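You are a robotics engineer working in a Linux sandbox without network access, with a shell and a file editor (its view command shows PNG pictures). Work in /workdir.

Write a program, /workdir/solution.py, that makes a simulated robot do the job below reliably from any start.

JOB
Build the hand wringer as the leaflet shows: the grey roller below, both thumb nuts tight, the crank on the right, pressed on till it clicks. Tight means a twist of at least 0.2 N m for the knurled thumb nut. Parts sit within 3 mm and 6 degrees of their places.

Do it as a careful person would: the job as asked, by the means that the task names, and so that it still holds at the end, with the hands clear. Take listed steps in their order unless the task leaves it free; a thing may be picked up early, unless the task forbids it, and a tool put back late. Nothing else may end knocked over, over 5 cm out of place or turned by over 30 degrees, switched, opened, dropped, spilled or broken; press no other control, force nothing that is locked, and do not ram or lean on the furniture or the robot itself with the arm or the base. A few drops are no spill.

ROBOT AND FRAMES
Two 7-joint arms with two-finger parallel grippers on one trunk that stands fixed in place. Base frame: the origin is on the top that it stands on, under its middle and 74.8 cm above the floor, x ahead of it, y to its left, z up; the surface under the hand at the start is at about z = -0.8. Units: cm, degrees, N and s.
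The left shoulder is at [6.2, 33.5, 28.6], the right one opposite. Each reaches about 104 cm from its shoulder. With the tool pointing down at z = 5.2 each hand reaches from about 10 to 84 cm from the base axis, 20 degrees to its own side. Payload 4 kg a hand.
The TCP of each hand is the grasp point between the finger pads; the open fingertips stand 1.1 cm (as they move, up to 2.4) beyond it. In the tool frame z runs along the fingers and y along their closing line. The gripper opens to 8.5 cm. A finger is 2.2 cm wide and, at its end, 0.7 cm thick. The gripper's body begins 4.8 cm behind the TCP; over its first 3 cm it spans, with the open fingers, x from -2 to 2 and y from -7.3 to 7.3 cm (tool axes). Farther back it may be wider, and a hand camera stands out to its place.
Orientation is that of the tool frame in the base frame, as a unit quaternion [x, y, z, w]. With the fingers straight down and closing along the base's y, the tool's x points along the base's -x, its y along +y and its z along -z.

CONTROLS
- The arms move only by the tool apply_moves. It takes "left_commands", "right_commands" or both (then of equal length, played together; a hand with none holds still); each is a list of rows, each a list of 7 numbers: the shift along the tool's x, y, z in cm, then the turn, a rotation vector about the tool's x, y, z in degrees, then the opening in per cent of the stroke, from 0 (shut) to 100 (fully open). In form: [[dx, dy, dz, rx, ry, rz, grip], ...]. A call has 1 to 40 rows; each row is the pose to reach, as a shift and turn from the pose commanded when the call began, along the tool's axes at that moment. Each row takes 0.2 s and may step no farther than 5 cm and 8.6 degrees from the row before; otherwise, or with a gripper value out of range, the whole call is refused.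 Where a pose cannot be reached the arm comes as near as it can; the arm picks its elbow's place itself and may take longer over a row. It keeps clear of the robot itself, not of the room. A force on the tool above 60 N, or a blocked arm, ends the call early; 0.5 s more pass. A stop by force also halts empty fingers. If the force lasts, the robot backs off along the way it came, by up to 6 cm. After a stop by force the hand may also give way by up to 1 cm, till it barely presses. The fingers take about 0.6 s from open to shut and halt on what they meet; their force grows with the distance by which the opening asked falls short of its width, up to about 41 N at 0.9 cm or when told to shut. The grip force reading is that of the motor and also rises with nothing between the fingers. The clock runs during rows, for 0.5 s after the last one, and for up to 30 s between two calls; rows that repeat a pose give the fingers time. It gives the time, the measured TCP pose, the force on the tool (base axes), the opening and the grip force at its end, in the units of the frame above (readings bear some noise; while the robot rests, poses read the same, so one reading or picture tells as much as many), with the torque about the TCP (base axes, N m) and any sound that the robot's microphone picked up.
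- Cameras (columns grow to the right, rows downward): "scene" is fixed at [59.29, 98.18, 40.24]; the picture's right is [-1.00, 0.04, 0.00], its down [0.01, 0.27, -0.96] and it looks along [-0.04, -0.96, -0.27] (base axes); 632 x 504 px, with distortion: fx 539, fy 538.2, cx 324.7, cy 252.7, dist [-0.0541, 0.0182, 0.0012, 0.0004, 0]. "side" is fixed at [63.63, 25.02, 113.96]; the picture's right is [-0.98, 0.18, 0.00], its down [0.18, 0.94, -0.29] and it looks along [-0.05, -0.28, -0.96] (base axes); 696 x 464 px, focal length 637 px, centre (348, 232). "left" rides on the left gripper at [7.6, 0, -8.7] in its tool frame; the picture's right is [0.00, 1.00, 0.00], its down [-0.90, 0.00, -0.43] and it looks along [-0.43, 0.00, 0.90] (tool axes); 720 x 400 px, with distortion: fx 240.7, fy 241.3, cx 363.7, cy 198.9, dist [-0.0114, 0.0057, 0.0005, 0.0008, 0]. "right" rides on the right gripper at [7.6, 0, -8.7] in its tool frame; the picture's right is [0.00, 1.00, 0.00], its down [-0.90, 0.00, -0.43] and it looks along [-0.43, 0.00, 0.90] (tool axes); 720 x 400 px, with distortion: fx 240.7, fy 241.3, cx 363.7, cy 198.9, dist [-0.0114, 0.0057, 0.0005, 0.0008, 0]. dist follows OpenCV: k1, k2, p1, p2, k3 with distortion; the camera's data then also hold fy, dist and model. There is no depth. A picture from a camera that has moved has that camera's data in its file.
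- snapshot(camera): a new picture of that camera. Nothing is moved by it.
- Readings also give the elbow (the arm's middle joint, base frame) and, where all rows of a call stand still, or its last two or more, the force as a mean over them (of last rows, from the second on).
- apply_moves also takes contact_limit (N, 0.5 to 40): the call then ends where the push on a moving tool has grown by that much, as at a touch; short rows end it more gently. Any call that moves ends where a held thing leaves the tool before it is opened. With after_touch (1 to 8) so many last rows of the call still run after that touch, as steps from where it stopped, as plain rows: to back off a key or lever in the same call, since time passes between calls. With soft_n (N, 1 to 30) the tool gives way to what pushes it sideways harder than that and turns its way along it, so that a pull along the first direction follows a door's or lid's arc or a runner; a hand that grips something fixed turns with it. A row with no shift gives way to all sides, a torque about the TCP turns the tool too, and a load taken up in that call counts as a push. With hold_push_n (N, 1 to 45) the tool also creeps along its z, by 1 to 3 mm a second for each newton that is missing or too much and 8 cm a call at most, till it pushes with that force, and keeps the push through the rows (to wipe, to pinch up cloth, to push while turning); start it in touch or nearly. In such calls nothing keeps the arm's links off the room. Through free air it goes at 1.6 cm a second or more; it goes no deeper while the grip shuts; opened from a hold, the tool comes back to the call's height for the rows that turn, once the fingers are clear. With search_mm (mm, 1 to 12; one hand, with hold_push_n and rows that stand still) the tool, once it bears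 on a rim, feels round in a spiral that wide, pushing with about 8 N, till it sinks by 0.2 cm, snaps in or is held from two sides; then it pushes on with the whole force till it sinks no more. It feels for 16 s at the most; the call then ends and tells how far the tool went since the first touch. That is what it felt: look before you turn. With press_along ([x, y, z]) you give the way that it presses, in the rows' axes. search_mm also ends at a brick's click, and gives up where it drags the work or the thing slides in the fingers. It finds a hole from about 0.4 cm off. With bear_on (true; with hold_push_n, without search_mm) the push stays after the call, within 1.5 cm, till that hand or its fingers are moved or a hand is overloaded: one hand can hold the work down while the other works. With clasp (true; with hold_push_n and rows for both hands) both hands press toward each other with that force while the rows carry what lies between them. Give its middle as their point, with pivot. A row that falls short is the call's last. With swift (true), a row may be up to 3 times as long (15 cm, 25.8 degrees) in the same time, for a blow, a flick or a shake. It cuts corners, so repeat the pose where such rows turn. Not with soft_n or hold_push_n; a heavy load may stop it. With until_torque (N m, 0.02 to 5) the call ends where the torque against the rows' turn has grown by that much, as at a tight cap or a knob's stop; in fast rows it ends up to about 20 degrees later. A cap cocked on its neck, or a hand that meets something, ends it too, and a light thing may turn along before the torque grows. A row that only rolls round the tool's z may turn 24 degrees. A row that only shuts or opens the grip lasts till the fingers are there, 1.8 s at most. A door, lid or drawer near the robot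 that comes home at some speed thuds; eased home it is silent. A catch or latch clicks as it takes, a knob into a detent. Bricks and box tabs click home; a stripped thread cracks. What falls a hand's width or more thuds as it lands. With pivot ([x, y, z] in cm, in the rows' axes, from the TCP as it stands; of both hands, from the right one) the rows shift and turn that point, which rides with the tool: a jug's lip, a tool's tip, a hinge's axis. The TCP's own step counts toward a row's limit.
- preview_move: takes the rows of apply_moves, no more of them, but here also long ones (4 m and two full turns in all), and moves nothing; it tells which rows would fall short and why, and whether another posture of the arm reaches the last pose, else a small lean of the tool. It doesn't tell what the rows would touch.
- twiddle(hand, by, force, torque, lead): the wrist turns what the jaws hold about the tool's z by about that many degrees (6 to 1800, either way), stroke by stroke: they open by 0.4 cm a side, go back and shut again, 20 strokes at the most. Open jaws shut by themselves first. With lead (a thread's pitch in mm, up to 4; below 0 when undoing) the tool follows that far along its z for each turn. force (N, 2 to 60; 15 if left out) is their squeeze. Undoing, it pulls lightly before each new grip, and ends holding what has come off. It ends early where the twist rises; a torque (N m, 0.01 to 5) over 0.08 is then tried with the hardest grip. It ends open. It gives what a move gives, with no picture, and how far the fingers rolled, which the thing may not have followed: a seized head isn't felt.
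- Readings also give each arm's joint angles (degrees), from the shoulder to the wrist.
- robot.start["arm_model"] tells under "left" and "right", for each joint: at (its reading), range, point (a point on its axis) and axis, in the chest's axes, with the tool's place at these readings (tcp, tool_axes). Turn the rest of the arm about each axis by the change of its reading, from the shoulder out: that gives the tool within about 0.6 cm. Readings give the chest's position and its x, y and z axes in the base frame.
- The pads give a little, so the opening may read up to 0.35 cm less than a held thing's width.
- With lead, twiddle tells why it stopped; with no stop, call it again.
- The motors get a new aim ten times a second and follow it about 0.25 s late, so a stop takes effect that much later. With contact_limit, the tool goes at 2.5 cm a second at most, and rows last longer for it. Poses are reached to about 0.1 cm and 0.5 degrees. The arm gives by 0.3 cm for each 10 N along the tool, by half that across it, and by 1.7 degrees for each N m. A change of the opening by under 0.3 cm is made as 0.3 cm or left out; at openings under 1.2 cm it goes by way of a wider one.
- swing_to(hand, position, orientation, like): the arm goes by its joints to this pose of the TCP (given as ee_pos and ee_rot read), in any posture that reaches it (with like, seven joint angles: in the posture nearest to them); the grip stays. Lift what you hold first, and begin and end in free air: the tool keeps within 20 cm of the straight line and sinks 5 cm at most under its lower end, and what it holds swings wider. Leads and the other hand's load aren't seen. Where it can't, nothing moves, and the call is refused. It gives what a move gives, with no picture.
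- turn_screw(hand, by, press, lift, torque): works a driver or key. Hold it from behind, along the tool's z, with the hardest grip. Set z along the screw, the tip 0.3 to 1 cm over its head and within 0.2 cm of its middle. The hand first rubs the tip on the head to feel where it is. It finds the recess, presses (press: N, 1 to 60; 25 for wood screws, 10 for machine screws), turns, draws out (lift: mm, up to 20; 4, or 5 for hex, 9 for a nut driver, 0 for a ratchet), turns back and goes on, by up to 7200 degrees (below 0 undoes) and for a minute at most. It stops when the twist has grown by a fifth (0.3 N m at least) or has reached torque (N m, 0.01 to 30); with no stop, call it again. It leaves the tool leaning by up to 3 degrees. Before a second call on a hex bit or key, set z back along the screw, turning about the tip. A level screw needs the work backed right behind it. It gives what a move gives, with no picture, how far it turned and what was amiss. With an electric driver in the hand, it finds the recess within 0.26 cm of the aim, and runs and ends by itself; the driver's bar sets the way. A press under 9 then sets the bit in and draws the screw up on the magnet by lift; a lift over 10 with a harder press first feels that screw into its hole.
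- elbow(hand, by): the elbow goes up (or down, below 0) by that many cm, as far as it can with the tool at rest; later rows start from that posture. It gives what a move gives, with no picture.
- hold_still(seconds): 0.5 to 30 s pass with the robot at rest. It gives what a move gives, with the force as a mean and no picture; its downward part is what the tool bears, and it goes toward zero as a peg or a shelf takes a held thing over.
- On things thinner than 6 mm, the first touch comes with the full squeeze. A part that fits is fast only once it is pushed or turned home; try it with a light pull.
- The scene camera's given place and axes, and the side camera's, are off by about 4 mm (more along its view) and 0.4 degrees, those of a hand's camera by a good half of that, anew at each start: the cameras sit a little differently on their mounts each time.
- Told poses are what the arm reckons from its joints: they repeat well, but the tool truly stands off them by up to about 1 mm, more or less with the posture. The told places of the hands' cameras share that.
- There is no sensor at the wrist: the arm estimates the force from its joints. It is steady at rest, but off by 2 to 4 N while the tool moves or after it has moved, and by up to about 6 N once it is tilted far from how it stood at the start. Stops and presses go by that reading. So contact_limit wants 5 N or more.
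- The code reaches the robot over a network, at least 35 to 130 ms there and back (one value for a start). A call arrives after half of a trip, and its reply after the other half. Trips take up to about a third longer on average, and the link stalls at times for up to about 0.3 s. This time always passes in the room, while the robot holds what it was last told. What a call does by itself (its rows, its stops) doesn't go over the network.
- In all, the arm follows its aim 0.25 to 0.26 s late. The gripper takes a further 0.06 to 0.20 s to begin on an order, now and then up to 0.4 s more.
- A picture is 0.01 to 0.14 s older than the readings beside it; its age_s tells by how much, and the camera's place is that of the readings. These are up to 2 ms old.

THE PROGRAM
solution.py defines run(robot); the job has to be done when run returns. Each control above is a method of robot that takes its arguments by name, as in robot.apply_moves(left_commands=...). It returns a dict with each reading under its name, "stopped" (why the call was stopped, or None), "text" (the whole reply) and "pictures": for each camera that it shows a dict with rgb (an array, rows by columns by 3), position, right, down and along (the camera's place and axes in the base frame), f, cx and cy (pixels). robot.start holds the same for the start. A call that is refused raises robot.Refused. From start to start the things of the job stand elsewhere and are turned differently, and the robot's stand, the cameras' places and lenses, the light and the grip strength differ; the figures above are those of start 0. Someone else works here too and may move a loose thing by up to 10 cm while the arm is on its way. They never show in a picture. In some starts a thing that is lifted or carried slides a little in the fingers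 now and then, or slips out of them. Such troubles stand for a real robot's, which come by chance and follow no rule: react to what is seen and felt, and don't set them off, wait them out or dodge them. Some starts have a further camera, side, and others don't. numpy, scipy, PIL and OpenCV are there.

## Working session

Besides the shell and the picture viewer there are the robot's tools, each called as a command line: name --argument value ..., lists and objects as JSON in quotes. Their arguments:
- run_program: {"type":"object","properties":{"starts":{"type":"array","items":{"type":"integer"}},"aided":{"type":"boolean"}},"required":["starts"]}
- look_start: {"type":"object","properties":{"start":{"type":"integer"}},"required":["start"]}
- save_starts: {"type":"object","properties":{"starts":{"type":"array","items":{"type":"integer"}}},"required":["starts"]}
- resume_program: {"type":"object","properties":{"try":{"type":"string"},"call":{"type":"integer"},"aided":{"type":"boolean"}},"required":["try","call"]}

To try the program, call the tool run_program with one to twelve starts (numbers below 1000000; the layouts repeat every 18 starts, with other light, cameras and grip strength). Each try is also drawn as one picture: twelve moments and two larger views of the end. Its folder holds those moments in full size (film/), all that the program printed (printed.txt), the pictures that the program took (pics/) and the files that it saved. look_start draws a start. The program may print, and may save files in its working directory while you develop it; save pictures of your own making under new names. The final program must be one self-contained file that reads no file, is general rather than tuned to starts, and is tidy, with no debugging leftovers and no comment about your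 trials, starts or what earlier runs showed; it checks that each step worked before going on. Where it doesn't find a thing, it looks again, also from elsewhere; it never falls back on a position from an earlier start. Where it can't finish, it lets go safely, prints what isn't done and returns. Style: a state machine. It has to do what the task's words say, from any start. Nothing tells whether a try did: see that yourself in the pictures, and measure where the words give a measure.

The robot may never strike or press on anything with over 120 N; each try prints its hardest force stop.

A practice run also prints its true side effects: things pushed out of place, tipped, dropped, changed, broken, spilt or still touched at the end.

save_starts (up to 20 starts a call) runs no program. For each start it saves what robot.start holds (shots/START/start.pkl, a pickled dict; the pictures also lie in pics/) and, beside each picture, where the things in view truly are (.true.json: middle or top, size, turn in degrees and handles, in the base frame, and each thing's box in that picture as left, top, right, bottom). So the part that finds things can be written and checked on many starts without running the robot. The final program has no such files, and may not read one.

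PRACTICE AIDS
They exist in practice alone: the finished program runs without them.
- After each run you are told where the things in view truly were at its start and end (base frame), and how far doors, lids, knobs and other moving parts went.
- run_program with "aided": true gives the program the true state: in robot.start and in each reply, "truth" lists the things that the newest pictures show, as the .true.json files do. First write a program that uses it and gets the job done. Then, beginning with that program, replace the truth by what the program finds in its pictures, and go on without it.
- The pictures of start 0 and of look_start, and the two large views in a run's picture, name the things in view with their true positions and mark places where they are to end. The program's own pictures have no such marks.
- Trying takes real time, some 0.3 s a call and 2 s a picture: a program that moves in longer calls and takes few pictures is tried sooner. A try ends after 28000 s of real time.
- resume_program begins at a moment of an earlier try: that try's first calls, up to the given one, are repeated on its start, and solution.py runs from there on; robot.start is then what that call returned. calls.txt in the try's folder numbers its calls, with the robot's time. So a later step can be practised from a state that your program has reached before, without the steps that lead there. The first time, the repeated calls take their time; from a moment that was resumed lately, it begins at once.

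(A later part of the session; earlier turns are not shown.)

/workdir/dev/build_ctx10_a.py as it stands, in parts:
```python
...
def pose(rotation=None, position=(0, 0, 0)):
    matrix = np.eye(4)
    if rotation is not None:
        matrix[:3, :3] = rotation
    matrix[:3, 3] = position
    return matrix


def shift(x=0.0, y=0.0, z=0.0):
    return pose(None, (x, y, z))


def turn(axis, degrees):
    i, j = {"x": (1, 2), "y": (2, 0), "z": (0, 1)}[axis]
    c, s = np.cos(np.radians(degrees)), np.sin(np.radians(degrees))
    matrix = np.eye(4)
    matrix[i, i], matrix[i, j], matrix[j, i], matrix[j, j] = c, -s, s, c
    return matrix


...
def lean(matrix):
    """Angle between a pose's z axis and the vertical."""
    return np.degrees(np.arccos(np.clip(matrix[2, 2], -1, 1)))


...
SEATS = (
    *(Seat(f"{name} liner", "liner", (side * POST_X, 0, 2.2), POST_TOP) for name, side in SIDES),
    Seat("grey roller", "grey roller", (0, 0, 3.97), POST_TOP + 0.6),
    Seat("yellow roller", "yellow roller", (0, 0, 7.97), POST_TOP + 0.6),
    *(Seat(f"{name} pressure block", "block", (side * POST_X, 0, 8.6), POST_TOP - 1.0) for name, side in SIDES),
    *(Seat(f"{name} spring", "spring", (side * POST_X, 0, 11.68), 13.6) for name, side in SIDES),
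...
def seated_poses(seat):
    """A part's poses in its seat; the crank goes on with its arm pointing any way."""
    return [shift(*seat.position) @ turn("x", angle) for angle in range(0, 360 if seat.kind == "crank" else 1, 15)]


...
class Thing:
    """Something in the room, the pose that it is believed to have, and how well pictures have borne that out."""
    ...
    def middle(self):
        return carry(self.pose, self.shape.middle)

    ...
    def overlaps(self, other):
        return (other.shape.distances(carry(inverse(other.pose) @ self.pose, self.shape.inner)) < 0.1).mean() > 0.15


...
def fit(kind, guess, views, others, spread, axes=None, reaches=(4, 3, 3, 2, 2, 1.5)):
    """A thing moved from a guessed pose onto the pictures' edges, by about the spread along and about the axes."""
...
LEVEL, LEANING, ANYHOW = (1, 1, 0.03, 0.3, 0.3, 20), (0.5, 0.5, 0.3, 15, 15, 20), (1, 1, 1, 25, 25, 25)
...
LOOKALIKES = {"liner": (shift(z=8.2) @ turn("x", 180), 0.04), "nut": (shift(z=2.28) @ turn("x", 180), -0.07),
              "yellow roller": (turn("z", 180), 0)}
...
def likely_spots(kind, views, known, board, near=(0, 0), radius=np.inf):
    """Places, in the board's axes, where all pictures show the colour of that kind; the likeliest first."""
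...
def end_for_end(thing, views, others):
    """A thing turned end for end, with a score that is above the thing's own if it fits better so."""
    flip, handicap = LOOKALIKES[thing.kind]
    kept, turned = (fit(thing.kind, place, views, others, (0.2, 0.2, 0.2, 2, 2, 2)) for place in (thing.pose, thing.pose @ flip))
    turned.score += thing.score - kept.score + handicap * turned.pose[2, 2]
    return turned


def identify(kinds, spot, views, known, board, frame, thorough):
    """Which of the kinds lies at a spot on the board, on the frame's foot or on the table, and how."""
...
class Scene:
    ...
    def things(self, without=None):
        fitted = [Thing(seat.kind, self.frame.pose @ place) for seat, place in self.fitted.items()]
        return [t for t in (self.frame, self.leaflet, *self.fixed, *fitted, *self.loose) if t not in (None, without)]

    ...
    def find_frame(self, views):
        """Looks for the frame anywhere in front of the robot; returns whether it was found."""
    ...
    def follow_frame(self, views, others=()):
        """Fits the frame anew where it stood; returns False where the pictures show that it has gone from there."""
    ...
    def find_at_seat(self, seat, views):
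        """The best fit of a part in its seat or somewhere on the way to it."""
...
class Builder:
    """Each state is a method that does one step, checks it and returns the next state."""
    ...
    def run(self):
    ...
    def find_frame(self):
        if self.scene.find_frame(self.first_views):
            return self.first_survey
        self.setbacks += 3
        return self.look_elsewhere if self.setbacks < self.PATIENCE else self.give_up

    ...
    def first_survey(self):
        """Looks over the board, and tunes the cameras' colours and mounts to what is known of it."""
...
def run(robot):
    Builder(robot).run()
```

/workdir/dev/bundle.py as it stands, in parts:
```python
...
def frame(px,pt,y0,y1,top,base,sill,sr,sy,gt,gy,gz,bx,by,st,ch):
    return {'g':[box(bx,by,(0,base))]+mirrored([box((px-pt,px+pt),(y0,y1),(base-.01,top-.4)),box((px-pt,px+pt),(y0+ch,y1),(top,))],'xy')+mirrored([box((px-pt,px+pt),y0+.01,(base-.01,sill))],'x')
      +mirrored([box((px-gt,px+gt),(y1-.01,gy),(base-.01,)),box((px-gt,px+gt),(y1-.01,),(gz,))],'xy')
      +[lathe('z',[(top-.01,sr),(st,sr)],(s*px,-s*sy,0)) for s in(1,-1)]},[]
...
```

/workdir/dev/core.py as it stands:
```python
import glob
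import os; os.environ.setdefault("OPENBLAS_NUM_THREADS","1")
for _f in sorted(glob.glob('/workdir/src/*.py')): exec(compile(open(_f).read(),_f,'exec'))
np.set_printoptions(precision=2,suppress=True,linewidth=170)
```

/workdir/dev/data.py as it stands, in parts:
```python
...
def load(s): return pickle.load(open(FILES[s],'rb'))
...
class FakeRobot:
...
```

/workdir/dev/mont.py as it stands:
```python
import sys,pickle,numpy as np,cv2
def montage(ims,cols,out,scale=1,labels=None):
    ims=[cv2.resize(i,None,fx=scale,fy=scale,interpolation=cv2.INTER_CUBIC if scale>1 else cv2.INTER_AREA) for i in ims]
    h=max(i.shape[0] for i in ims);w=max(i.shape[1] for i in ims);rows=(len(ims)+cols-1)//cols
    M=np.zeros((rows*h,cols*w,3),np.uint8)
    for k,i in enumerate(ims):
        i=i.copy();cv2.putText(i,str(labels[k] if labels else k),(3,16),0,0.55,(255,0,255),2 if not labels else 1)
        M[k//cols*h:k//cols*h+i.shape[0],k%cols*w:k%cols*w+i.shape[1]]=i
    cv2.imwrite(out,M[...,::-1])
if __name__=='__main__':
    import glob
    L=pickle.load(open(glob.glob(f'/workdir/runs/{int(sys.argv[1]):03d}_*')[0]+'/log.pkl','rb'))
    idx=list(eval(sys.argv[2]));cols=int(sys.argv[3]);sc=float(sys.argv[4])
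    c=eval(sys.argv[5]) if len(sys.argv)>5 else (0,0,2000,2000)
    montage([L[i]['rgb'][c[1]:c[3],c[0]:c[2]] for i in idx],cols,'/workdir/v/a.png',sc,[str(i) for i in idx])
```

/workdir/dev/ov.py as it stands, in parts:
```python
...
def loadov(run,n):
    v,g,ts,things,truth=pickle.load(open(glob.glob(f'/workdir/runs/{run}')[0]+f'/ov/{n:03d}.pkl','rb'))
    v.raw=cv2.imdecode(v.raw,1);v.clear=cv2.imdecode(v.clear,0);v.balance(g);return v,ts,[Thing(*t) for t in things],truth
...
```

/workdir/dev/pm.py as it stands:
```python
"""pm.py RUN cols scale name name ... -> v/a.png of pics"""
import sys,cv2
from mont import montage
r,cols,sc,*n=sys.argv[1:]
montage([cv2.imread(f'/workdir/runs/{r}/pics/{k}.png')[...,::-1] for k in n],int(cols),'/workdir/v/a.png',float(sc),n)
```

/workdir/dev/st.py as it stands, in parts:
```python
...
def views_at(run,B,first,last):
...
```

View /workdir/v/a.png

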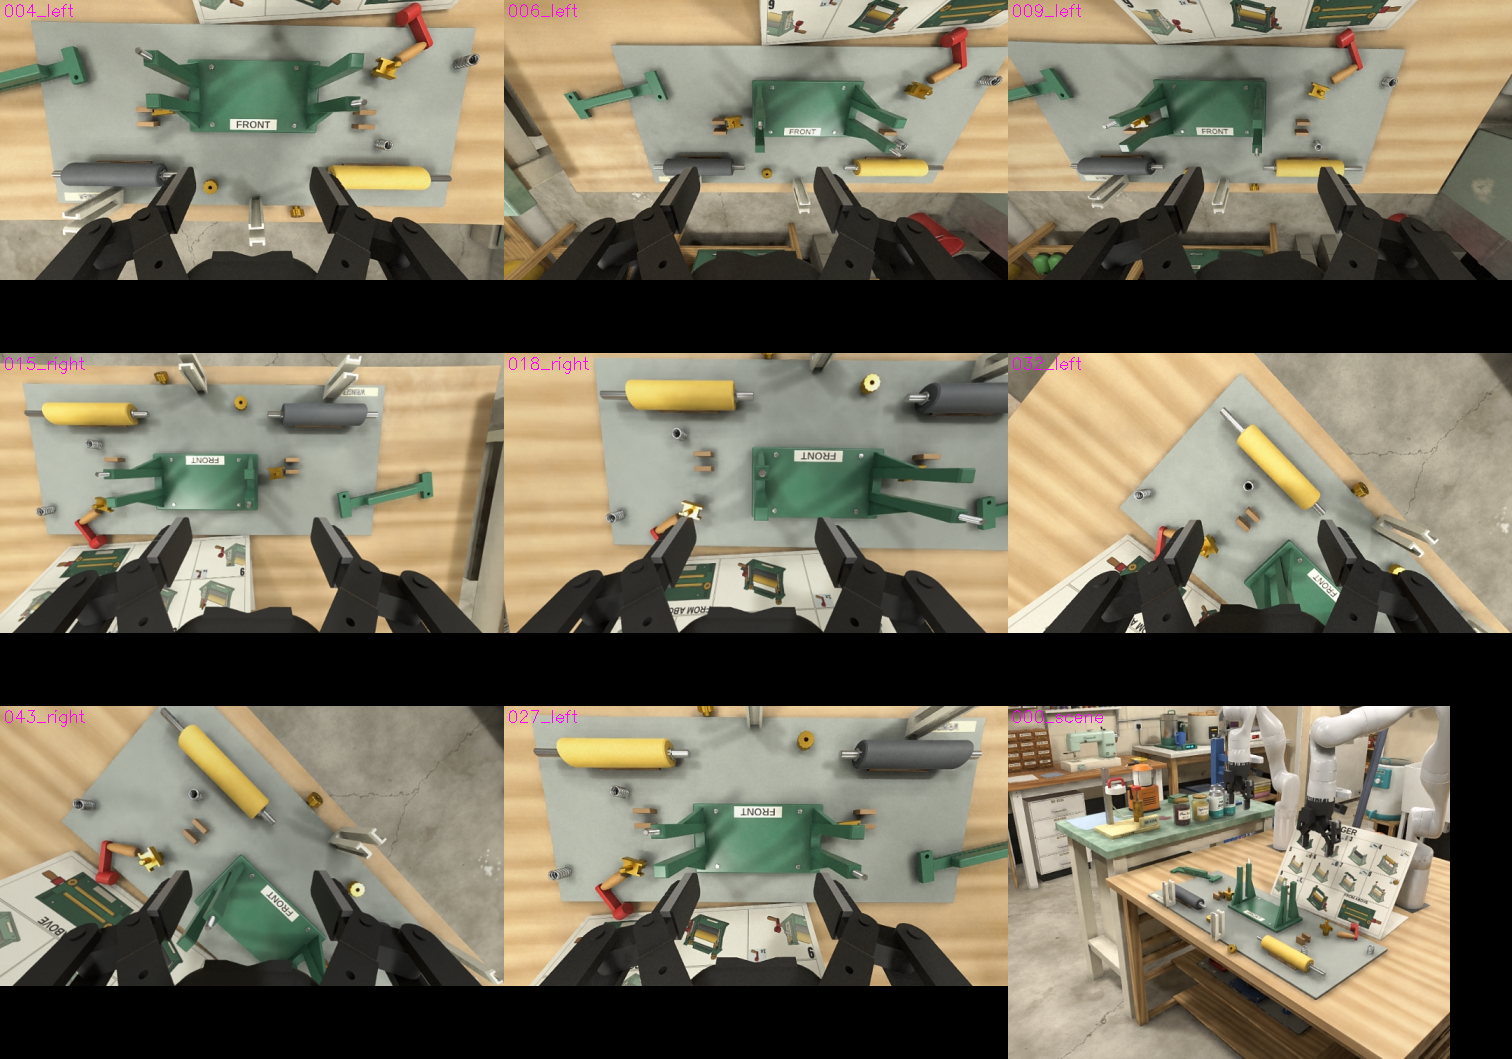

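```bash
cd /workdir/dev && cat >> st.py <<'E'
def offline(run,parts=True):
    """Builder after the first survey of a non-wrapper run (needs shots/START)"""
    s=pickle.load(open(f"/workdir/shots/{run.split('start')[1]}/start.pkl",'rb'));B=Builder(FakeRobot(s));B.find_frame()
    calls=[int(l.split()[0]) for l in open(f'/workdir/runs/{run}/calls.txt') if 'snapshot' in l]
    B.sv=views_at(run,B,0,calls[7]);B.scout.survey=lambda:B.sv
    if not parts: B.scene.find_parts=lambda *a,**k:None
    B.first_survey();B.scene.__dict__.pop('find_parts',None);return B
E
cat > t.py <<'E'
from st import *
from data import draw
B=offline('064_start255');S=B.scene
print([(t.kind,t.middle.round(1),round(t.score,2)) for t in S.loose],S.leaflet.middle,S.leaflet.score,np.degrees(np.arctan2(*S.leaflet.pose[1::-1,0])))
for spot in likely_spots('crank',B.sv,S.things(),S.board):
    t=identify(['crank'],spot,B.sv,S.things(),S.board,S.frame,False);print(spot,t.middle,t.score,[k.kind for k in S.things() if t.overlaps(k)])
    t=identify(['crank'],spot,B.sv,S.things(S.leaflet),S.board,S.frame,False);print(' w/o leaflet',t.middle,t.score,[k.kind for k in S.things() if t.overlaps(k)])
print(likely_spots('crank',B.sv,S.things(S.leaflet),S.board))
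E
python3 t.py; grep -n '"leaflet"' -A2 ../src/25_parts.py; grep -n "def draw" -A10 data.py; python3 pm.py 064_start258 3 0.7 423_right 508_left 515_left 517_left 004_left 000_scene
```

```text
[('yellow roller', array([63.5, 36.8,  2.9]), np.float64(0.85)), ('grey roller', array([69.3, -8.9,  2.9]), np.float64(0.72)), ('bar', array([ 55.3, -26.4,   1.8]), np.float64(0.83)), ('liner', array([ 74.6, -10.3,   5. ]), np.float64(0.67)), ('liner', array([72.6, 15.9,  5. ]), np.float64(0.67)), ('nut', array([69.6,  7.3,  1.7]), np.float64(0.86)), ('block', array([45.8, 32.9,  3.4]), np.float64(0.77)), ('block', array([56.8, -1.5,  3.4]), np.float64(0.73)), ('nut', array([72.7, 23.6,  1.5]), np.float64(0.65)), ('spring', array([42.4, 46.6,  1.9]), np.float64(0.78)), ('spring', array([57.8, 36.5,  1.9]), np.float64(0.76))] [31.86 20.55 13.22] 0.36379700590409375 96.97801361115711
[27.27 14.59] [39.74 35.88  1.73] 0.7688519002357392 ['leaflet']
 w/o leaflet [39.75 35.85  1.77] 0.7839748361811928 ['leaflet']
[array([26.07, 16.16])]
21:    "leaflet": Shape({"white": [np.vstack([box(21.1, (-9.5, 4.0), (0,)), box(21.1, (5.5, 5.7), (26.4,))])]},
22-                     spacing=1.2),
23-    "frame": Shape({"green": [box(*FOOT_HALF, (0.15, FOOT_TOP))]
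41:def draw(v,things,sc=1,crop=None,others=()):
42-    im=cv2.resize(v.raw,None,fx=sc,fy=sc,interpolation=cv2.INTER_CUBIC)
43-    for t in things:
44-        for o in outlines(t,[v if t.kind!='pad strip' else v.unmasked()],others):
45-            for p in o.pixels:
46-                q=np.int32((p+.5)*sc);im[q[1],q[0]]=(255,0,255) if t.kind!='crank' else (0,255,255)
47-    if crop is not None:
48-        c,r=crop;c=np.int32(v.project(np.array(c))*sc);r=int(r*sc);im=np.pad(im,((r,r),(r,r),(0,0)));c=np.int32(np.clip(c,0,v.size*sc));im=im[c[1]:c[1]+2*r,c[0]:c[0]+2*r]
49-    return im
50-def cal_views(k):
51-    s,A,sv,vs=views_of(k);F=tframe(s);bal(vs,F);c,ps=pickle.load(open('/workdir/dev/truecal.pkl','rb'))[k];A.corrections.update(c)
```

View /workdir/v/a.png

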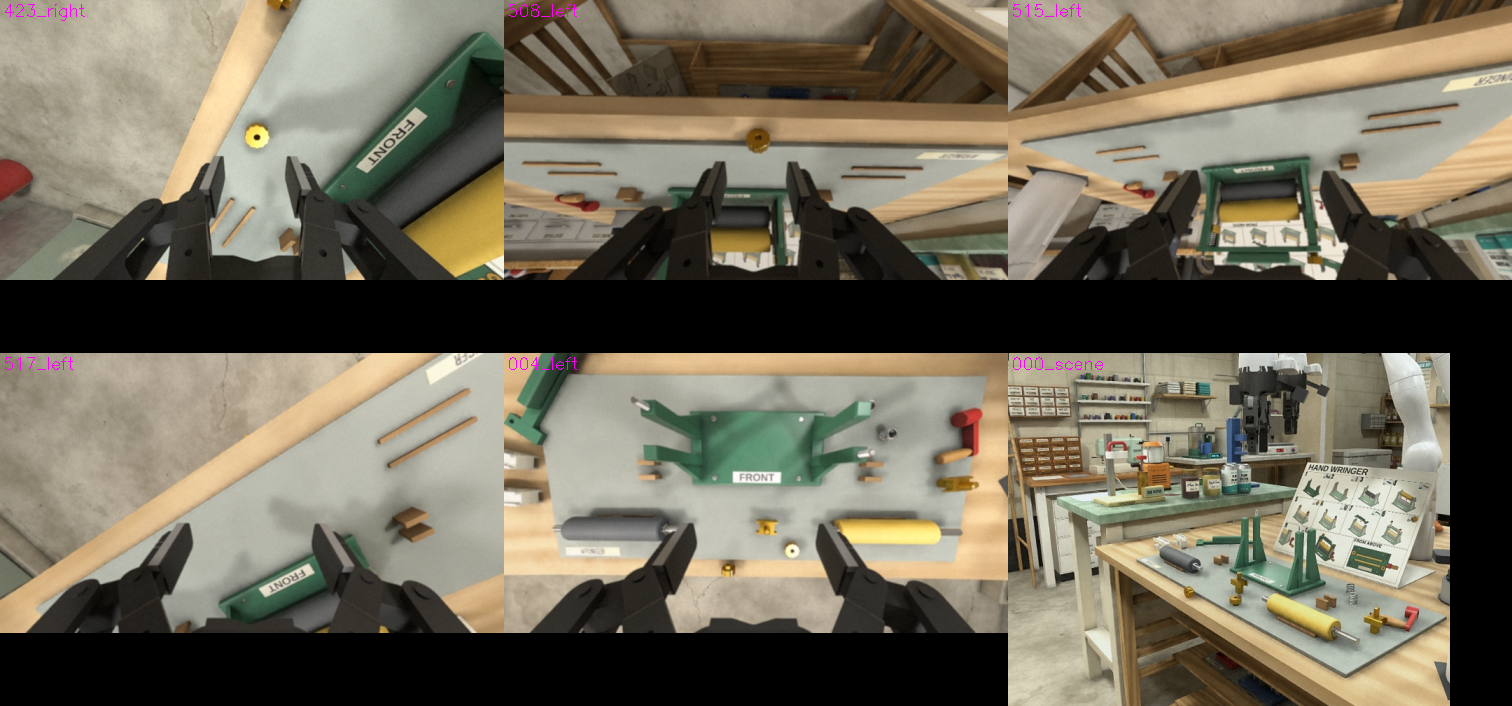

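```bash
cd /workdir && cat > solution.py <<'E'
def run(robot):
    print("\n".join(l for l in robot.start["text"].split("\n") if not l.startswith(("right","chest"))))
    for c in ("scene","left"):
        robot.snapshot(camera=c)
E
sed -n 463,471p runs/064_start258/calls.txt; cat src/55_plan.py | sed -n 1,215p
```

```text
463 1487.5 s apply_moves
464 1487.7 s snapshot
465 1491.4 s apply_moves
466 1492.7 s apply_moves
467 1494.1 s apply_moves
468 1495.2 s apply_moves
469 1496.6 s apply_moves
470 1497.8 s apply_moves
471 1498.0 s snapshot


# ---------------------------------------------------------------- choosing grasps

# A way to pinch a part: axes whose y is the closing line, how wide it is there, where, how far the fingertips reach
# past that point, how unwelcome that pinch is, and whether the part can be fitted with it.
Pinch = namedtuple("Pinch", "axes width centre overlap cost fitting")
ALONG_X, ALONG_Y, ALONG_Z = turn("z", 90), np.eye(4), turn("x", 90)
ASKEW = lying("x", -20, 20)
ROLLER_PINCHES = [Pinch(ALONG_Y, 4.0, (x, 0, 0), 0.9, abs(x) / 4, True) for x in (-3.5, -2, 0, 2, 3.5)]
PINCHES = {
    "liner": [Pinch(ALONG_X, 2.3, (0, 0, 6.9), 0.8, 0, True),
              *(Pinch(ALONG_X, 2.3, (0, 0, z), 0.8, 0.2, False) for z in (1.3, 4.1)),
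              *(Pinch(ALONG_Y, 3.4, (0, 0, z), 0.2, 1, False) for z in (1.3, 6.9)),
              Pinch(ALONG_Y, 3.4, (0, 0, 4.1), 0.3, 0.5, False),
              *(Pinch(axes @ skew, width + 0.3, (0, 0, 4.1), 0.0, 5, False)
                for axes, width in ((ALONG_X, 2.3), (ALONG_Y, 3.4)) for skew in lying("z", -15, 15))],
    "block": [Pinch(ALONG_X, 2.3, (0, 0, 2.48), 0.5, 0, True), Pinch(ALONG_Y, 3.4, (0, 0, 2.48), 0.4, 0.5, False),
              *(Pinch(axes, 0.95, (0, 0, 4.4), 0.5, 1.5, False) for axes in lying("z", 0, 45, 90, 135)),
              Pinch(ALONG_Z, 5.0, (0, 0, 2.5), 0.3, 2, False)],
    "spring": [Pinch(ALONG_X, 1.9, (0, 0, 1.3), 0.7, 0, True), Pinch(ALONG_X, 1.9, (0, 0, 1.1), 0.0, 1, False),
               Pinch(ALONG_Z, 2.2, (0, 0, 1.1), 0.0, 2, False)],
    "nut": [Pinch(ALONG_X, 2.58, (0, 0, 1.15), 0.65, 0, True), Pinch(ALONG_X, 2.58, (0, 0, 1.2), 0.3, 1, False),
            Pinch(ALONG_X, 2.58, (0, 0, 1.1), 0.0, 3, False), Pinch(ALONG_X, 1.45, (0, 0, 0.3), 0.1, 4, False)],
    "bar": [*(Pinch(ALONG_Y, 1.6, (x, 0, 1.7), overlap, abs(x) / 8 + cost, True)
              for x in (-2.5, 0, 2.5) for overlap, cost in ((0.7, 0), (0.2, 1))),
            *(Pinch(skew, 2.1, (0, 0, 1.8), 0.3, 4, False) for skew in ASKEW),
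            Pinch(ALONG_Y, 2.0, (0, 0, 0.4), 0.5, 1, False), Pinch(ALONG_Z, 2.32, (0, 0, 1.16), 0.6, 1, False),
            *(Pinch(ALONG_X, 2.2, (POST_X, y, 0.39), 0.3, 4, False) for y in (-2.3, 2.3))],
    "grey roller": ROLLER_PINCHES,
    "yellow roller": ROLLER_PINCHES,
    "crank": [Pinch(ALONG_Z, 2.36, (2.15, 0, 0), 0.65, 0, True), Pinch(ALONG_Z, 2.36, (1.9, 0, 0), 0.2, 1, True),
              *(Pinch(ALONG_Z @ skew, 2.36, (2.15, 0, 0), 0.3, 2, True) for skew in ASKEW),
              *(Pinch(axes, 2.36, (2.15, 0, 0), 0.65, 1.5, False) for axes in lying("x", -45, -22, 22, 45)),
              Pinch(ALONG_Y, 2.36, (1.4, 0, 0), 0.5, 0, True), Pinch(ALONG_X, 0.78, (0.39, 0, -3.0), 0.4, 1, False)],
}
# How a part may be put down between two grasps; from some of these it tips on by itself.
PARKING_RESTS = {"liner": lying("x", 0, 90) + lying("y", 90), "block": lying("x", 0, 58) + lying("y", 90),
                 "spring": lying("x", 0, 90), "nut": lying("x", 0, 46, 105, 180), "bar": lying("x", 0, 40, 70, 142),
                 "crank": RESTS["crank"][0] + lying("y", -90)}
FINGER_PLAY, STROKE = 0.8, 180

Grasp = namedtuple("Grasp", "tool pinch")
Transfer = namedtuple("Transfer", "cost hand thing grasp start goal fitting")


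@functools.cache
def grasps(kind):
    """All tool poses, in a part's axes, in which only the finger pads meet it."""
    itself, found = Obstacles([Thing(kind, np.eye(4))]), []
    for pinch, flip, angle in itertools.product(PINCHES[kind], (0, 180), range(-180, 180, 15)):
        tool = (shift(*pinch.centre) @ pinch.axes @ turn("z", flip) @ DOWN @ turn("y", angle)
                @ shift(z=pinch.overlap - fingertip(pinch.width)))
        way_in = [tool @ shift(z=-back) for back in range(4)]
        if itself.tool_clearance(way_in, hand_spheres(pinch.width + 0.5)).min() > 0.12:
            found.append(Grasp(tool, pinch))
    return found


def twins(kind, step=15):
    """Turns that leave a part looking the same."""
    about_z = [turn("z", angle) for angle in range(0, 360, step if kind in ROUND else 180)]
    if kind == "spring":
        return about_z + [shift(z=2.2) @ turn("x", 180) @ twin for twin in about_z]
    if kind.endswith("roller"):
        return [twin @ roll for twin in about_z[:1 + (kind == "grey roller")] for roll in lying("x", 0, -12, 12)]
    return about_z[:1] if kind == "crank" else about_z


class Planner:
    """Finds the hand and grasp that take a part to its seat, by way of a place on the board where that is needed."""

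    REGRASP, STAND_OFF, BACK_OFF, DRAG = 6.0, 6.0, 2.5, 5.0

    def __init__(self, scene, arms):
        self.scene, self.arms = scene, arms
        self.failures = []

    def plan_any(self, things, seat):
        return min((self.plan(thing, seat) for thing in things), key=lambda transfer: transfer.cost)

    def plan(self, thing, seat, held=None):
        """The next transfer of a thing toward its seat; held is the transfer under way, if it is in the fingers."""
        ways = grasps(thing.kind) + ([held.grasp] if held else [])
        picking, starts = self._costs(thing, ways, [thing.pose])
        if held:
            picking[:] = np.inf
            picking[0, -1, HANDS.index(held.hand)] = 0
        fitting, goals = self._costs(thing, ways, self.scene.frame.pose @ seated_poses(seat), seat)
        direct = self._cheapest(thing, ways, picking + fitting, starts, inverse(self.scene.frame.pose) @ goals, True)
        if direct.cost < picking.min() + fitting.min() + self.REGRASP:
            return direct
        parking, parks = self._costs(thing, ways, self._parks(thing))
        extra = self.REGRASP * (2 if thing.kind.endswith("roller") else 1)
        onward = fitting.min(axis=0)
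        for _ in range(2):
            from_park = parking + (parking + onward).min(axis=(1, 2), keepdims=True) + extra
            onward = np.minimum(onward, from_park.min(axis=0))
        return min(direct, self._cheapest(thing, ways, picking + from_park, starts, parks, False), key=lambda t: t.cost)

    def turning(self, crank, angle):
        """The transfer that turns the crank by its hub through an angle, or through a good part of it."""
        ways = [grasp for grasp in grasps("crank") if grasp.pinch.centre[2] == 0]
        sways = np.linspace(0, angle, int(abs(angle) / 5) + 2)
        costs, places = self._costs(crank, ways, crank.pose @ lying("x", *sways))
        remaining = np.abs(angle - sways)[1:, None, None]
        costs = np.maximum.accumulate(costs)[1:] + remaining / 5 + 2 * (remaining > 0)
        frame, around = self.scene.frame.pose, Obstacles(self.scene.things())
        while np.isfinite(costs.min()):
            transfer = self._cheapest(crank, ways, costs, places, inverse(frame) @ places[1:], True)
            first, last = transfer.start @ transfer.grasp.tool, frame @ transfer.goal @ transfer.grasp.tool
            off = first @ shift(z=-self.STAND_OFF)
            if list(self.arms.arrivals(transfer.hand, [off, *line(off, [first, last], 2.0)], around, most=2)):
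                return transfer
            costs.flat[costs.argmin()] = np.inf
        raise Setback("no hand can turn it")

    def laying(self, hand, load):
        """The tool pose that lays a load lowest on a roomy spot of the board, however it sits in the fingers."""
        spheres, tools, heights = np.vstack([load, hand_spheres(self.arms.opening(hand) + FINGER_PLAY)]), [], []
        for spot, yaw, tilt in itertools.product(self._roomy_spots(np.zeros((1, 4))), range(0, 360, 30), range(-45, 46, 5)):
            tool = turn("z", yaw) @ DOWN @ turn("y", tilt) @ shift(*-load[:, :3].mean(axis=0))
            heights.append((spheres[:, 3] - carry(tool, spheres[:, :3])[:, 2]).max())
            tools.append(spot @ shift(z=heights[-1]) @ tool)
        gaps = Obstacles(self.scene.things()).tool_clearance(tools, spheres)
        return tools[np.argmin(3 * np.array(heights) - 3 * gaps + self.strain(hand, np.array(tools)))]

    def dragging(self, thing):
        """The hand, and its first and last pose, whose shut fingertips best draw a thing out into the open."""
        scene, body = self.scene, thing.shape.spheres(shift(z=0.7) @ thing.pose)
        around, middle = Obstacles(scene.things(thing), scene.ground() + scene.unexplored()), body[:, :3].mean(axis=0)
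        ways = self.DRAG * np.array(lying("z", *range(0, 360, 15)))[:, :3, 0]
        gaps = np.array([around.tool_clearance([shift(*(share * way)) for way in ways], body, 6)
                         for share in np.linspace(0, 1, 9)])
        off_board = (np.abs(carry(inverse(scene.board.pose), middle + ways)[:, :2]) - BOARD_HALF + 4).max(axis=1)
        headroom = around.tool_clearance([shift(*(middle + way)) for way in ways], np.array([[0, 0, 5.0, 0]]), 15)
        way = ways[np.argmax(headroom + 20 * (gaps.min(axis=0) - gaps[0]) - 3 * np.maximum(off_board, 0))]
        inner = carry(thing.pose, thing.shape.inner)
        x, y, z = inner[np.linalg.norm(inner - inner.mean(axis=0), axis=1).argmin()]
        top = carry(thing.pose, thing.shape.points)
        top = top[np.linalg.norm(top[:, :2] - (x, y), axis=1) < 1.2, 2].max(initial=z)
        poses = lattice(np.arange(0, 360, 15), np.arange(-50, 51, 10), (-0.8, 0, 0.8))
        tools = np.array([shift(x, y, top) @ turn("z", yaw) @ DOWN @ turn("y", tilt) @ shift(aside, 0, -fingertip(0))
                          for yaw, tilt, aside in poses])
        path = [shift(*offset) @ tools for offset in (2 * UP, 0 * UP, way)]
        tight = self._tightness(np.min([around.tool_clearance(p, hand_spheres(0), 1) for p in path], axis=0), 0.0, 1)
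        costs = tight + (poses[:, 1] / 25) ** 2 + np.abs(poses[:, 2])
        costs = np.array([costs + np.max([self.strain(hand, p) for p in path], axis=0) for hand in HANDS])
        if np.isinf(costs.min()):
            raise Setback("no hand can take it as it lies")
        hand, index = np.unravel_index(costs.argmin(), costs.shape)
        return HANDS[hand], tools[index], shift(*way) @ tools[index]

    @staticmethod
    def _cheapest(thing, ways, costs, starts, goals, fitting):
        place, way, hand = np.unravel_index(costs.argmin(), costs.shape)
        return Transfer(costs.min(), HANDS[hand], thing, ways[way], starts[0, way, hand], goals[place, way, hand], fitting)

    def _roomy_spots(self, spheres, without=None):
        """In each patch of the board, the spot that leaves these spheres and a hand over them the most room."""
        cells = lattice(np.arange(-31, 32, 2), np.arange(-10, 13, 2), (0,))
        spots, patches = self.scene.board.pose @ [shift(*cell) for cell in cells], cells[:, :2] // 16 @ (2, 1)
        around = Obstacles(self.scene.things(without))
        room = around.tool_clearance(spots, spheres, 6)
        usable = (room > 1) & (np.abs(cells[:, None, :2] + spheres[:, :2]) < BOARD_HALF).all(axis=(1, 2))
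        room += around.tool_clearance(spots, np.array([[0, 0, 9.0, 0]]), 12) / 2 - np.abs(cells[:, 0]) / 20
        return [spots[np.where(usable & (patches == patch), room, -np.inf).argmax()] for patch in set(patches[usable])]

    def _parks(self, thing):
        """Poses in which the thing could rest at roomy spots of the board."""
        return [spot @ place for rest in PARKING_RESTS.get(thing.kind, [np.eye(4)])
                for place in lying("z", *range(0, 360, 30)) @ resting(thing.kind, rest, np.zeros(1))[0]
                for spot in self._roomy_spots(thing.shape.spheres(place), thing)]

    def _costs(self, thing, ways, places, seat=None):
        """The cost of holding the thing by (place, grasp, hand), and the twin pose of the place that goes with it."""
        scene, poses = self.scene, np.array(places)[:, None] @ twins(thing.kind, 15 if len(places) == 1 else 180)
        tools = poses[:, :, None] @ [grasp.tool for grasp in ways]
        raised, rolled, steep = np.moveaxis(np.degrees(np.arcsin(np.clip(tools[..., 2, :3], -1, 1))), -1, 0)
        slant = 90 + steep
        costs = np.where(slant < 63, (slant / 35) ** 2 + np.abs(rolled) / 12, np.inf) + [g.pinch.cost for g in ways]
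        things, ground = Obstacles(scene.things(thing), scene.unexplored()), Obstacles(boxes=scene.ground())
        if seat:
            long = thing.shape.radius > 8
            costs += np.abs(raised - 22 * long) / (15 if long else 60)
            costs[..., [not grasp.pinch.fitting for grasp in ways]] = np.inf
            costs[(slant > 1) & (seat.kind == "nut")] = np.inf
            costs += (seat.kind == "crank") * (1 - poses[..., 2, 2, None]) ** 3
            away = scene.frame.pose[:3, :3] @ way_out(seat) * hover_distance(seat)
        else:
            away = 3 * UP
        widths = np.array([grasp.pinch.width for grasp in ways])
        for width in set(widths):
            chosen = np.isfinite(costs) & (widths == width)
            spheres = hand_spheres(width + FINGER_PLAY)
            spheres[spheres[:, 2] < -9, 3] += 1.5 if seat and seat.kind == "crank" else 0.6
            costs[chosen] += self._tightness(ground.tool_clearance(tools[chosen], spheres, 0.6), 0.18, 0.6)
            chosen &= np.isfinite(costs)
            path = [shift(*(share * away)) @ tools[chosen] for share in np.linspace(0, 1, 8 if seat else 1)]
            path += [tools[chosen] @ shift(z=-back) for back in (2, 4, self.STAND_OFF)]
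            costs[chosen] += self._tightness(np.min([things.tool_clearance(p, spheres, 1) for p in path], axis=0), 0.1, 1)
        chosen, both = np.isfinite(costs), np.stack([costs, costs], axis=-1)
        path = (shift(*away) @ tools[chosen], tools[chosen] @ shift(z=-self.STAND_OFF))
        for index, hand in enumerate(HANDS):
            kinematics = self.arms.kinematics[hand]
            both[chosen, index] += np.max([self.strain(hand, tools[chosen]), *map(kinematics.strain, path)], axis=0)
            if seat and seat.kind == "nut":
                wrist = kinematics.signs[6] * kinematics.postures(tools[chosen], (0,))[0][:, 0, 6]
                both[chosen, index] += np.abs(wrist + STROKE / 2) / 20
            if seat and seat.kind == "crank":
                pressing = kinematics.postures(scene.frame.pose @ shift(15, 0, 9) @ DOWN)[0][0, 0]
                both[..., index] += self.backstop(other(hand), self.arms.body(hand, pressing))[0]
        return both.min(axis=1), poses[np.arange(len(poses))[:, None, None], both.argmin(axis=1)]

    @staticmethod
```

resume_program --try "064_start258" --call 466

```text
start 258: the program ran to its end; ended at 1493 s after 2 calls; force stops 0; side effects: pb nut0 is still touched; picture: runs/066_start258/film.png
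truly, at the start (base frame, cm): bearing liner middle [77.9, -27.0, 1.7], turned 41.0 degrees; pressure block middle [49.0, 9.2, 3.4], turned 50.0 degrees; wringer spring middle [24.2, 9.1, 2.0], turned 144.0 degrees; bearing liner middle [82.1, -22.0, 1.7], turned 48.0 degrees; pressure block middle [20.5, 21.8, 3.4], turned -122.0 degrees; wringer spring middle [24.8, 3.5, 2.0], turned 153.0 degrees; grey roller middle [69.5, -5.6, 2.9], turned 52.0 degrees; yellow roller middle [33.0, 22.5, 2.9], turned 52.0 degrees; top bar middle [62.3, -30.5, 2.1], turned 16.0 degrees; knurled thumb nut middle [59.8, 12.0, 1.2], turned -37.0 degrees; knurled thumb nut middle [48.2, 15.6, 1.7], turned 172.0 degrees; wringer crank middle [15.8, 16.0, 2.0], turned 69.0 degrees; hand wringer leaflet middle [25.1, -23.5, 13.2], turned 144.0 degrees; wringer frame middle [42.6, -1.9, 8.7], turned 142.0 degrees; wringer board middle [45.1, 1.2, 1.5], turned 142.0 degrees
truly, at the end (base frame, cm): bearing liner middle [50.2, -7.7, 7.1], turned -37.0 degrees; pressure block middle [50.3, -7.7, 11.9], turned 142.0 degrees; wringer spring middle [35.2, 3.9, 13.7], turned 84.0 degrees; bearing liner middle [35.2, 3.8, 7.1], turned -37.0 degrees; pressure block middle [35.1, 3.9, 11.9], turned 142.0 degrees; wringer spring middle [50.3, -7.6, 13.7], turned 42.0 degrees; grey roller middle [42.7, -1.9, 4.8], turned 53.0 degrees; yellow roller middle [41.9, -1.4, 8.8], turned 53.0 degrees; top bar middle [42.6, -1.9, 16.1], turned 143.0 degrees; knurled thumb nut middle [59.9, 12.0, 1.2], turned -37.0 degrees; knurled thumb nut middle [49.0, -9.3, 16.5], turned -87.0 degrees; wringer crank middle [15.8, 16.0, 2.0], turned 69.0 degrees; wringer board middle [45.1, 1.2, 1.5], turned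 142.0 degrees; wringer frame middle [42.7, -1.9, 8.7], turned 142.0 degrees; hand wringer leaflet middle [25.1, -23.5, 13.2], turned 144.0 degrees
truly, parts that move: jar sealer head slides from 0 (shut) to 36 (open) mm: 0.2 at the start, 0.2 to 0.2 on the way, 0.2 at the end
time: 1492.7
left_ee_pos: [60.58, 12.94, 2.67]
left_ee_rot: [0.855, 0.448, -0.23, 0.12]
left_force: [0.5, -1.4, -0.3]
left_mean force: [0.42, -1.31, -0.06]
left_torque: [0.13, 0.12, -0.07]
left_opening: 2.53
left_grip_force: 40.0
left_joint angles: [8.3, 63.9, 4.4, 60.3, -31.3, 74.4, -47.5]
left_elbow: [43.5, 27.99, 47.1]
left joints allow a turn about the tool's z of: [270.0, -140.0]
```

```bash
cd /workdir && cp dev/build_ctx10_a.py solution.py; for d in runs/03[6-9]* runs/04* runs/050* runs/051* runs/061* runs/064*; do f=$d/log.txt; [ -f $f ] || f=$d/printed.txt; if grep -q "dropped at" $f; then continue; fi; s=$(grep -E "^[a-z].*(left the tool|slipped out)" $f | sed -E 's/: the .* by ([0-9.]+) cm: stopped in row ([0-9]+).*/ r\2/; s/: it slipped.*/ L/; s/(left|right|pressure|thumb) //g' | tr '\n' ','); e=$(grep -E "^(Not done|The wringer)" $f | cut -c1-32); [ -n "$s" -o "${e:0:3}" = "Not" ] && echo "${d#runs/} $s $e"; done; ls -d runs/03[6-9]* runs/04* runs/050* runs/051* runs/061* runs/064* | wc -l; sed -n 215,260p src/55_plan.py
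```

```text
037_start112  Not done: right thumb nut, crank
037_start114 crank L, The wringer is built.
037_start116 block L,block L,nut r6, The wringer is built.
041_start121 block L,nut L, 
041_start123 top bar r5, 
041_start124 liner L,top bar L, 
042_start130 nut r4, The wringer is built.
043_start131 liner L, The wringer is built.
043_start133 top bar L,top bar L, The wringer is built.
044_start136 nut r3, The wringer is built.
044_start138  Not done: left liner, right line
044_start140 nut r5, The wringer is built.
044_start143 top bar r6, The wringer is built.
046_start204 liner L, Not done: grey roller, yellow ro
046_start208 liner r1, The wringer is built.
048_start221 block L,nut L, The wringer is built.
048_start222 liner r4,nut r4,nut r19,nut r19,nut L,nut L,nut L, Not done: left thumb nut, right 
048_start223 block L,top bar r7, The wringer is built.
049_start230 spring r9,spring r13,spring L, The wringer is built.
049_start232 nut r5,nut r40, The wringer is built.
049_start233 liner L,spring L,nut r5, The wringer is built.
051_start240 nut r1, The wringer is built.
061_start248  Not done: grey roller, yellow ro
061_start249 spring r9, The wringer is built.
064_start252 liner r5,crank r13, The wringer is built.
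064_start253 liner r1,block r5, Not done: right spring, top bar,
064_start255  Not done: crank
064_start258 liner L,block r3,nut L, Not done: right thumb nut, crank
064_start266 liner L, The wringer is built.
97
    @staticmethod
    def _tightness(gaps, least, ample):
        return np.where(gaps >= least, 2 * (ample - gaps) / (ample - least), np.inf)

    def strain(self, hand, tools):
        """How hard tool poses are to reach past the tall things and the other arm; those that failed count more."""
        kinematics, idle = self.arms.kinematics[hand], other(hand)
        costs = kinematics.strain(tools)
        within = np.isfinite(costs)
        centres, radii = kinematics.spheres(kinematics.postures(tools[within], (0,))[0][:, 0], NO_SPHERES)
        resting_arm = [(shift(x, y, 60), (7, 7, 25)) for x, y, _ in (self.arms.kinematics[idle].shoulder, AT_REST[idle][:3, 3])]
        tall = Obstacles([thing for thing in self.scene.things() if thing.shape.high[2] > 15], resting_arm)
        across = -centres[:, -1, 1] * np.sign(kinematics.shoulder[1])
        costs[within] += self._tightness(tall.clearance(centres, radii, 5), 0.8, 5) + np.maximum(across, 0) / 20
        for failed in (tool for failed_hand, tool in self.failures if failed_hand == hand):
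            alike = (tools[:, :3, :3] * failed[:3, :3]).sum(axis=(1, 2)) > 1 + 2 * np.cos(np.radians(20))
            costs += 5 * (alike & (np.linalg.norm(tools[:, :3, 3] - failed[:3, 3], axis=1) < 3))
        return costs

    def backstop(self, hand, other_arm):
        """The cost and pose with which a hand's shut fingers best stand against the left end of the crank's shaft."""
        frame, kinematics, spheres = self.scene.frame.pose, self.arms.kinematics[hand], hand_spheres(0)
        tools = frame @ [shift(-10.9, 0, 7.9) @ turn("x", sway) @ turn("y", -tilt) @ DOWN @ shift(0.8, 0, -fingertip(0))
                         @ turn("z", roll) for sway, tilt, roll
                         in lattice(np.arange(-75, 76, 15), np.arange(10, 71, 10), np.arange(0, 360, 90))]
        around = Obstacles(self.scene.things(), self.scene.ground() + self.scene.unexplored())
        between = Obstacles(spheres=other_arm).clearance(
            *kinematics.spheres(kinematics.postures(tools, (0,))[0][:, 0], spheres), 6)
        costs = (np.maximum(self.strain(hand, tools), self.strain(hand, shift(*(-self.BACK_OFF * frame[:3, 0])) @ tools))
                 + self._tightness(between, 1.5, 6) + np.abs(tools[:, :3, 2] @ frame[:3, 1])
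                 + self._tightness(around.tool_clearance(tools, spheres[spheres[:, 2] < -1.5]), 0.25, 3))
        return costs.min(), tools[costs.argmin()]
```

```bash
cd /workdir/dev && cat ov.py | head -20; cat > t.py <<'E'
from st import *
import core,collections
core.LOOKALIKES['block']=(shift(z=4.95)@turn('x',180),0)
run='064_start253';B=offline(run);S=B.scene
S.loose=[t for t in S.loose if t.kind in('bar','crank','spring')]
V={v.n:v for v in views_at(run,B,157,200)}
S.fitted={s:seated_poses(s)[0] for s in SEATS[:4]}
print(S.follow_frame([V[181],V[195]]),S.frame.pose[:3,3])
vs=[V[165],V[167]]
for spot in likely_spots('block',vs,S.things(),S.board):
    t=identify(['block','nut'],spot,vs,S.things(),S.board,S.frame,False);print(t.kind,t.middle,t.score,lean(t.pose),end_for_end(t,vs,S.things()).score if t.kind!='board' else '')
    if t.kind=='block' and t.score>.6:
        u=fit('block',t.pose,[V[184]],S.things(),LEVEL);print('  approach',u.score,end_for_end(u,[V[184]],S.things()).score)
for n,seat in((195,SEATS[5]),(181,SEATS[4])):
    S.follow_frame([V[n]]);t=S.find_at_seat(seat,[V[n]]);print(n,t.score,end_for_end(t,[V[n]],S.things()).score)
E
python3 t.py
```

```text
"""ov.py RUN_start n n n ... [-s scale] [-c radius] : overlay of logged fits"""
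from data import *
import sys
def loadov(run,n):
    v,g,ts,things,truth=pickle.load(open(glob.glob(f'/workdir/runs/{run}')[0]+f'/ov/{n:03d}.pkl','rb'))
    v.raw=cv2.imdecode(v.raw,1);v.clear=cv2.imdecode(v.clear,0);v.balance(g);return v,ts,[Thing(*t) for t in things],truth
if __name__=='__main__':
    import argparse
    p=argparse.ArgumentParser();p.add_argument('run');p.add_argument('n',type=int,nargs='+');p.add_argument('-s',type=float,default=2);p.add_argument('-c',type=int,default=110);p.add_argument('-k',type=int,default=3);p.add_argument('-r',action='store_true');a=p.parse_args()
    ims=[]
    for n in a.n:
        v,ts,things,_=loadov(a.run,n);b={}
        for k,P,sc,nm in ts:
            if k not in b or sc>b[k][0]+.03: b[k]=(sc,Thing(k,P))
        T=[x[1] for x in b.values()];im=draw(v,[] if a.r else T,a.s,(T[0].middle,a.c) if a.c else None,T+[t for t in things if t.kind not in b or t.kind!='frame']).copy()
        cv2.putText(im,str(n),(3,16),0,.55,(0,255,255),2);ims.append(im)
    grid_img(ims,min(a.k,len(ims)))
True [46.5   9.91  0.53]
block [52.52 20.36  2.31] 0.6689897258358135 57.9922861447262 0.6678984290251905
  approach 0.5964764591476015 0.6888064933123148
nut [46.16 26.93  1.32] 0.877943086169391 0.012603486462509948 0.7492409368706304
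block [12.54 15.62  2.55] 0.7202131937200644 0.013321558218559865 0.5717450776433355
  approach 0.0 0.0
block [10.84 14.92  2.1 ] 0.701221677122325 0.019022301940625094 0.5414306111750302
  approach 0.0 0.0
nut [ 5.99 12.12  0.84] 0.46129649141385487 90.00589264306966 0.3654269527584769
block [14.1  16.27  3.  ] 0.7090195942082109 0.005978550189196765 0.572600128529528
  approach 0.0 0.0
nut [47.84 18.75  1.33] 0.7109488959749948 0.014837842872679129 0.5755479774166942
nut [ 0.75 10.44  0.84] 0.5925650434993229 89.99954586885839 0.45647433998965614
195 0.6097667920365993 0.7671933983217815
181 0.684956066788744 0.5580011545965843
```

```bash
cd /workdir/dev && cat > flips.py <<'E'
from ov import *
import core,collections
core.LOOKALIKES['block']=(shift(z=4.95)@turn('x',180),0)
for k in('liner','nut'): core.LOOKALIKES[k]=(core.LOOKALIKES[k][0],0)
out=[]
for d in sorted(glob.glob('/workdir/runs/04[1-9]*')+glob.glob('/workdir/runs/051*'))[int(sys.argv[1])::2]:
    for f in sorted(glob.glob(d+'/ov/*.pkl')):
        ts=pickle.load(open(f,'rb'))[2];ts=[t for t in ts if t[0] in('block','liner','nut')]
        if not ts: continue
        held=any(t[3]=='held' for t in ts);k,P,sc,_=ts[0] if len(ts)<2 or ts[1][2]<ts[0][2]+.07 else ts[1]
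        where='held' if held else 'seat' if len(ts)>1 else 'loose'
        if k=='nut' and where=='seat' or sc<.4: continue
        v,_,things,_=loadov(d[14:],int(f[-7:-4]));t=Thing(k,P);t.score=sc
        things=[o for o in things if not(o.kind==k and np.linalg.norm(o.middle-t.middle)<2)]
        out.append((k,where,round(end_for_end(t,[v],things).score-sc,3),round(sc,2),round(lean(P)),f[14:]))
pickle.dump(out,open(f'/tmp/fl{sys.argv[1]}.pkl','wb'))
E
export OMP_NUM_THREADS=1 OPENBLAS_NUM_THREADS=1; (python3 flips.py 0 & python3 flips.py 1; wait); python3 - <<'E'
import pickle,numpy as np
R=sum((pickle.load(open(f'/tmp/fl{i}.pkl','rb')) for i in(0,1)),[])
for k in('block','liner','nut'):
  for w in('loose','held','seat'):
    r=sorted([x for x in R if x[:2]==(k,w)],key=lambda x:-x[2])
    if r: print(k,w,len(r),np.percentile([x[2] for x in r],[5,50,95]).round(3),[(float(x[2]),float(x[3]),x[4],x[5][:-4].replace('start','').replace('/ov','')) for x in r[:5]])
E
```

```text
block loose 147 [-0.262 -0.18  -0.109] [(-0.061, 0.77, 90, '041_121/152'), (-0.068, 0.7, 0, '051_234/086'), (-0.075, 0.73, 1, '051_234/110'), (-0.093, 0.74, 2, '041_123/148'), (-0.099, 0.75, 58, '048_221/128')]
block held 237 [-0.369 -0.288 -0.136] [(-0.084, 0.82, 89, '041_121/148'), (-0.087, 0.63, 1, '049_231/122'), (-0.108, 0.61, 1, '041_123/153'), (-0.111, 0.64, 0, '049_231/124'), (-0.112, 0.6, 1, '042_141/100')]
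block seat 109 [-0.175 -0.091 -0.037] [(-0.0, 0.66, 1, '044_137/114'), (-0.006, 0.65, 0, '049_228/124'), (-0.014, 0.69, 1, '044_140/103'), (-0.027, 0.67, 0, '041_119/114'), (-0.031, 0.75, 1, '043_128/101')]
liner loose 238 [-0.172 -0.104  0.002] [(0.11, 0.6, 0, '047_208/064'), (0.095, 0.66, 91, '047_204/025'), (0.087, 0.7, 91, '047_208/038'), (0.082, 0.62, 91, '046_204/027'), (0.079, 0.61, 0, '047_208/062')]
liner held 304 [-0.234 -0.017  0.041] [(0.19, 0.64, 1, '047_208/071'), (0.101, 0.66, 1, '047_208/069'), (0.09, 0.73, 1, '048_224/045'), (0.063, 0.71, 1, '049_226/025'), (0.057, 0.56, 1, '049_230/067')]
liner seat 118 [-0.133 -0.058  0.056] [(0.229, 0.54, 1, '047_208/075'), (0.105, 0.6, 0, '044_136/033'), (0.084, 0.61, 1, '041_124/042'), (0.076, 0.59, 0, '045_154/061'), (0.071, 0.5, 0, '045_146/052')]
nut loose 154 [-0.226 -0.182 -0.006] [(0.023, 0.63, 1, '048_222/450'), (0.02, 0.6, 2, '048_222/414'), (0.01, 0.62, 2, '048_222/425'), (0.003, 0.77, 0, '048_222/227'), (-0.003, 0.84, 0, '048_222/218')]
nut held 223 [-0.167 -0.13  -0.073] [(0.06, 0.71, 1, '048_222/292'), (0.034, 0.77, 1, '048_222/237'), (-0.01, 0.75, 0, '048_222/335'), (-0.011, 0.76, 0, '048_222/332'), (-0.015, 0.77, 1, '048_222/235')]
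```

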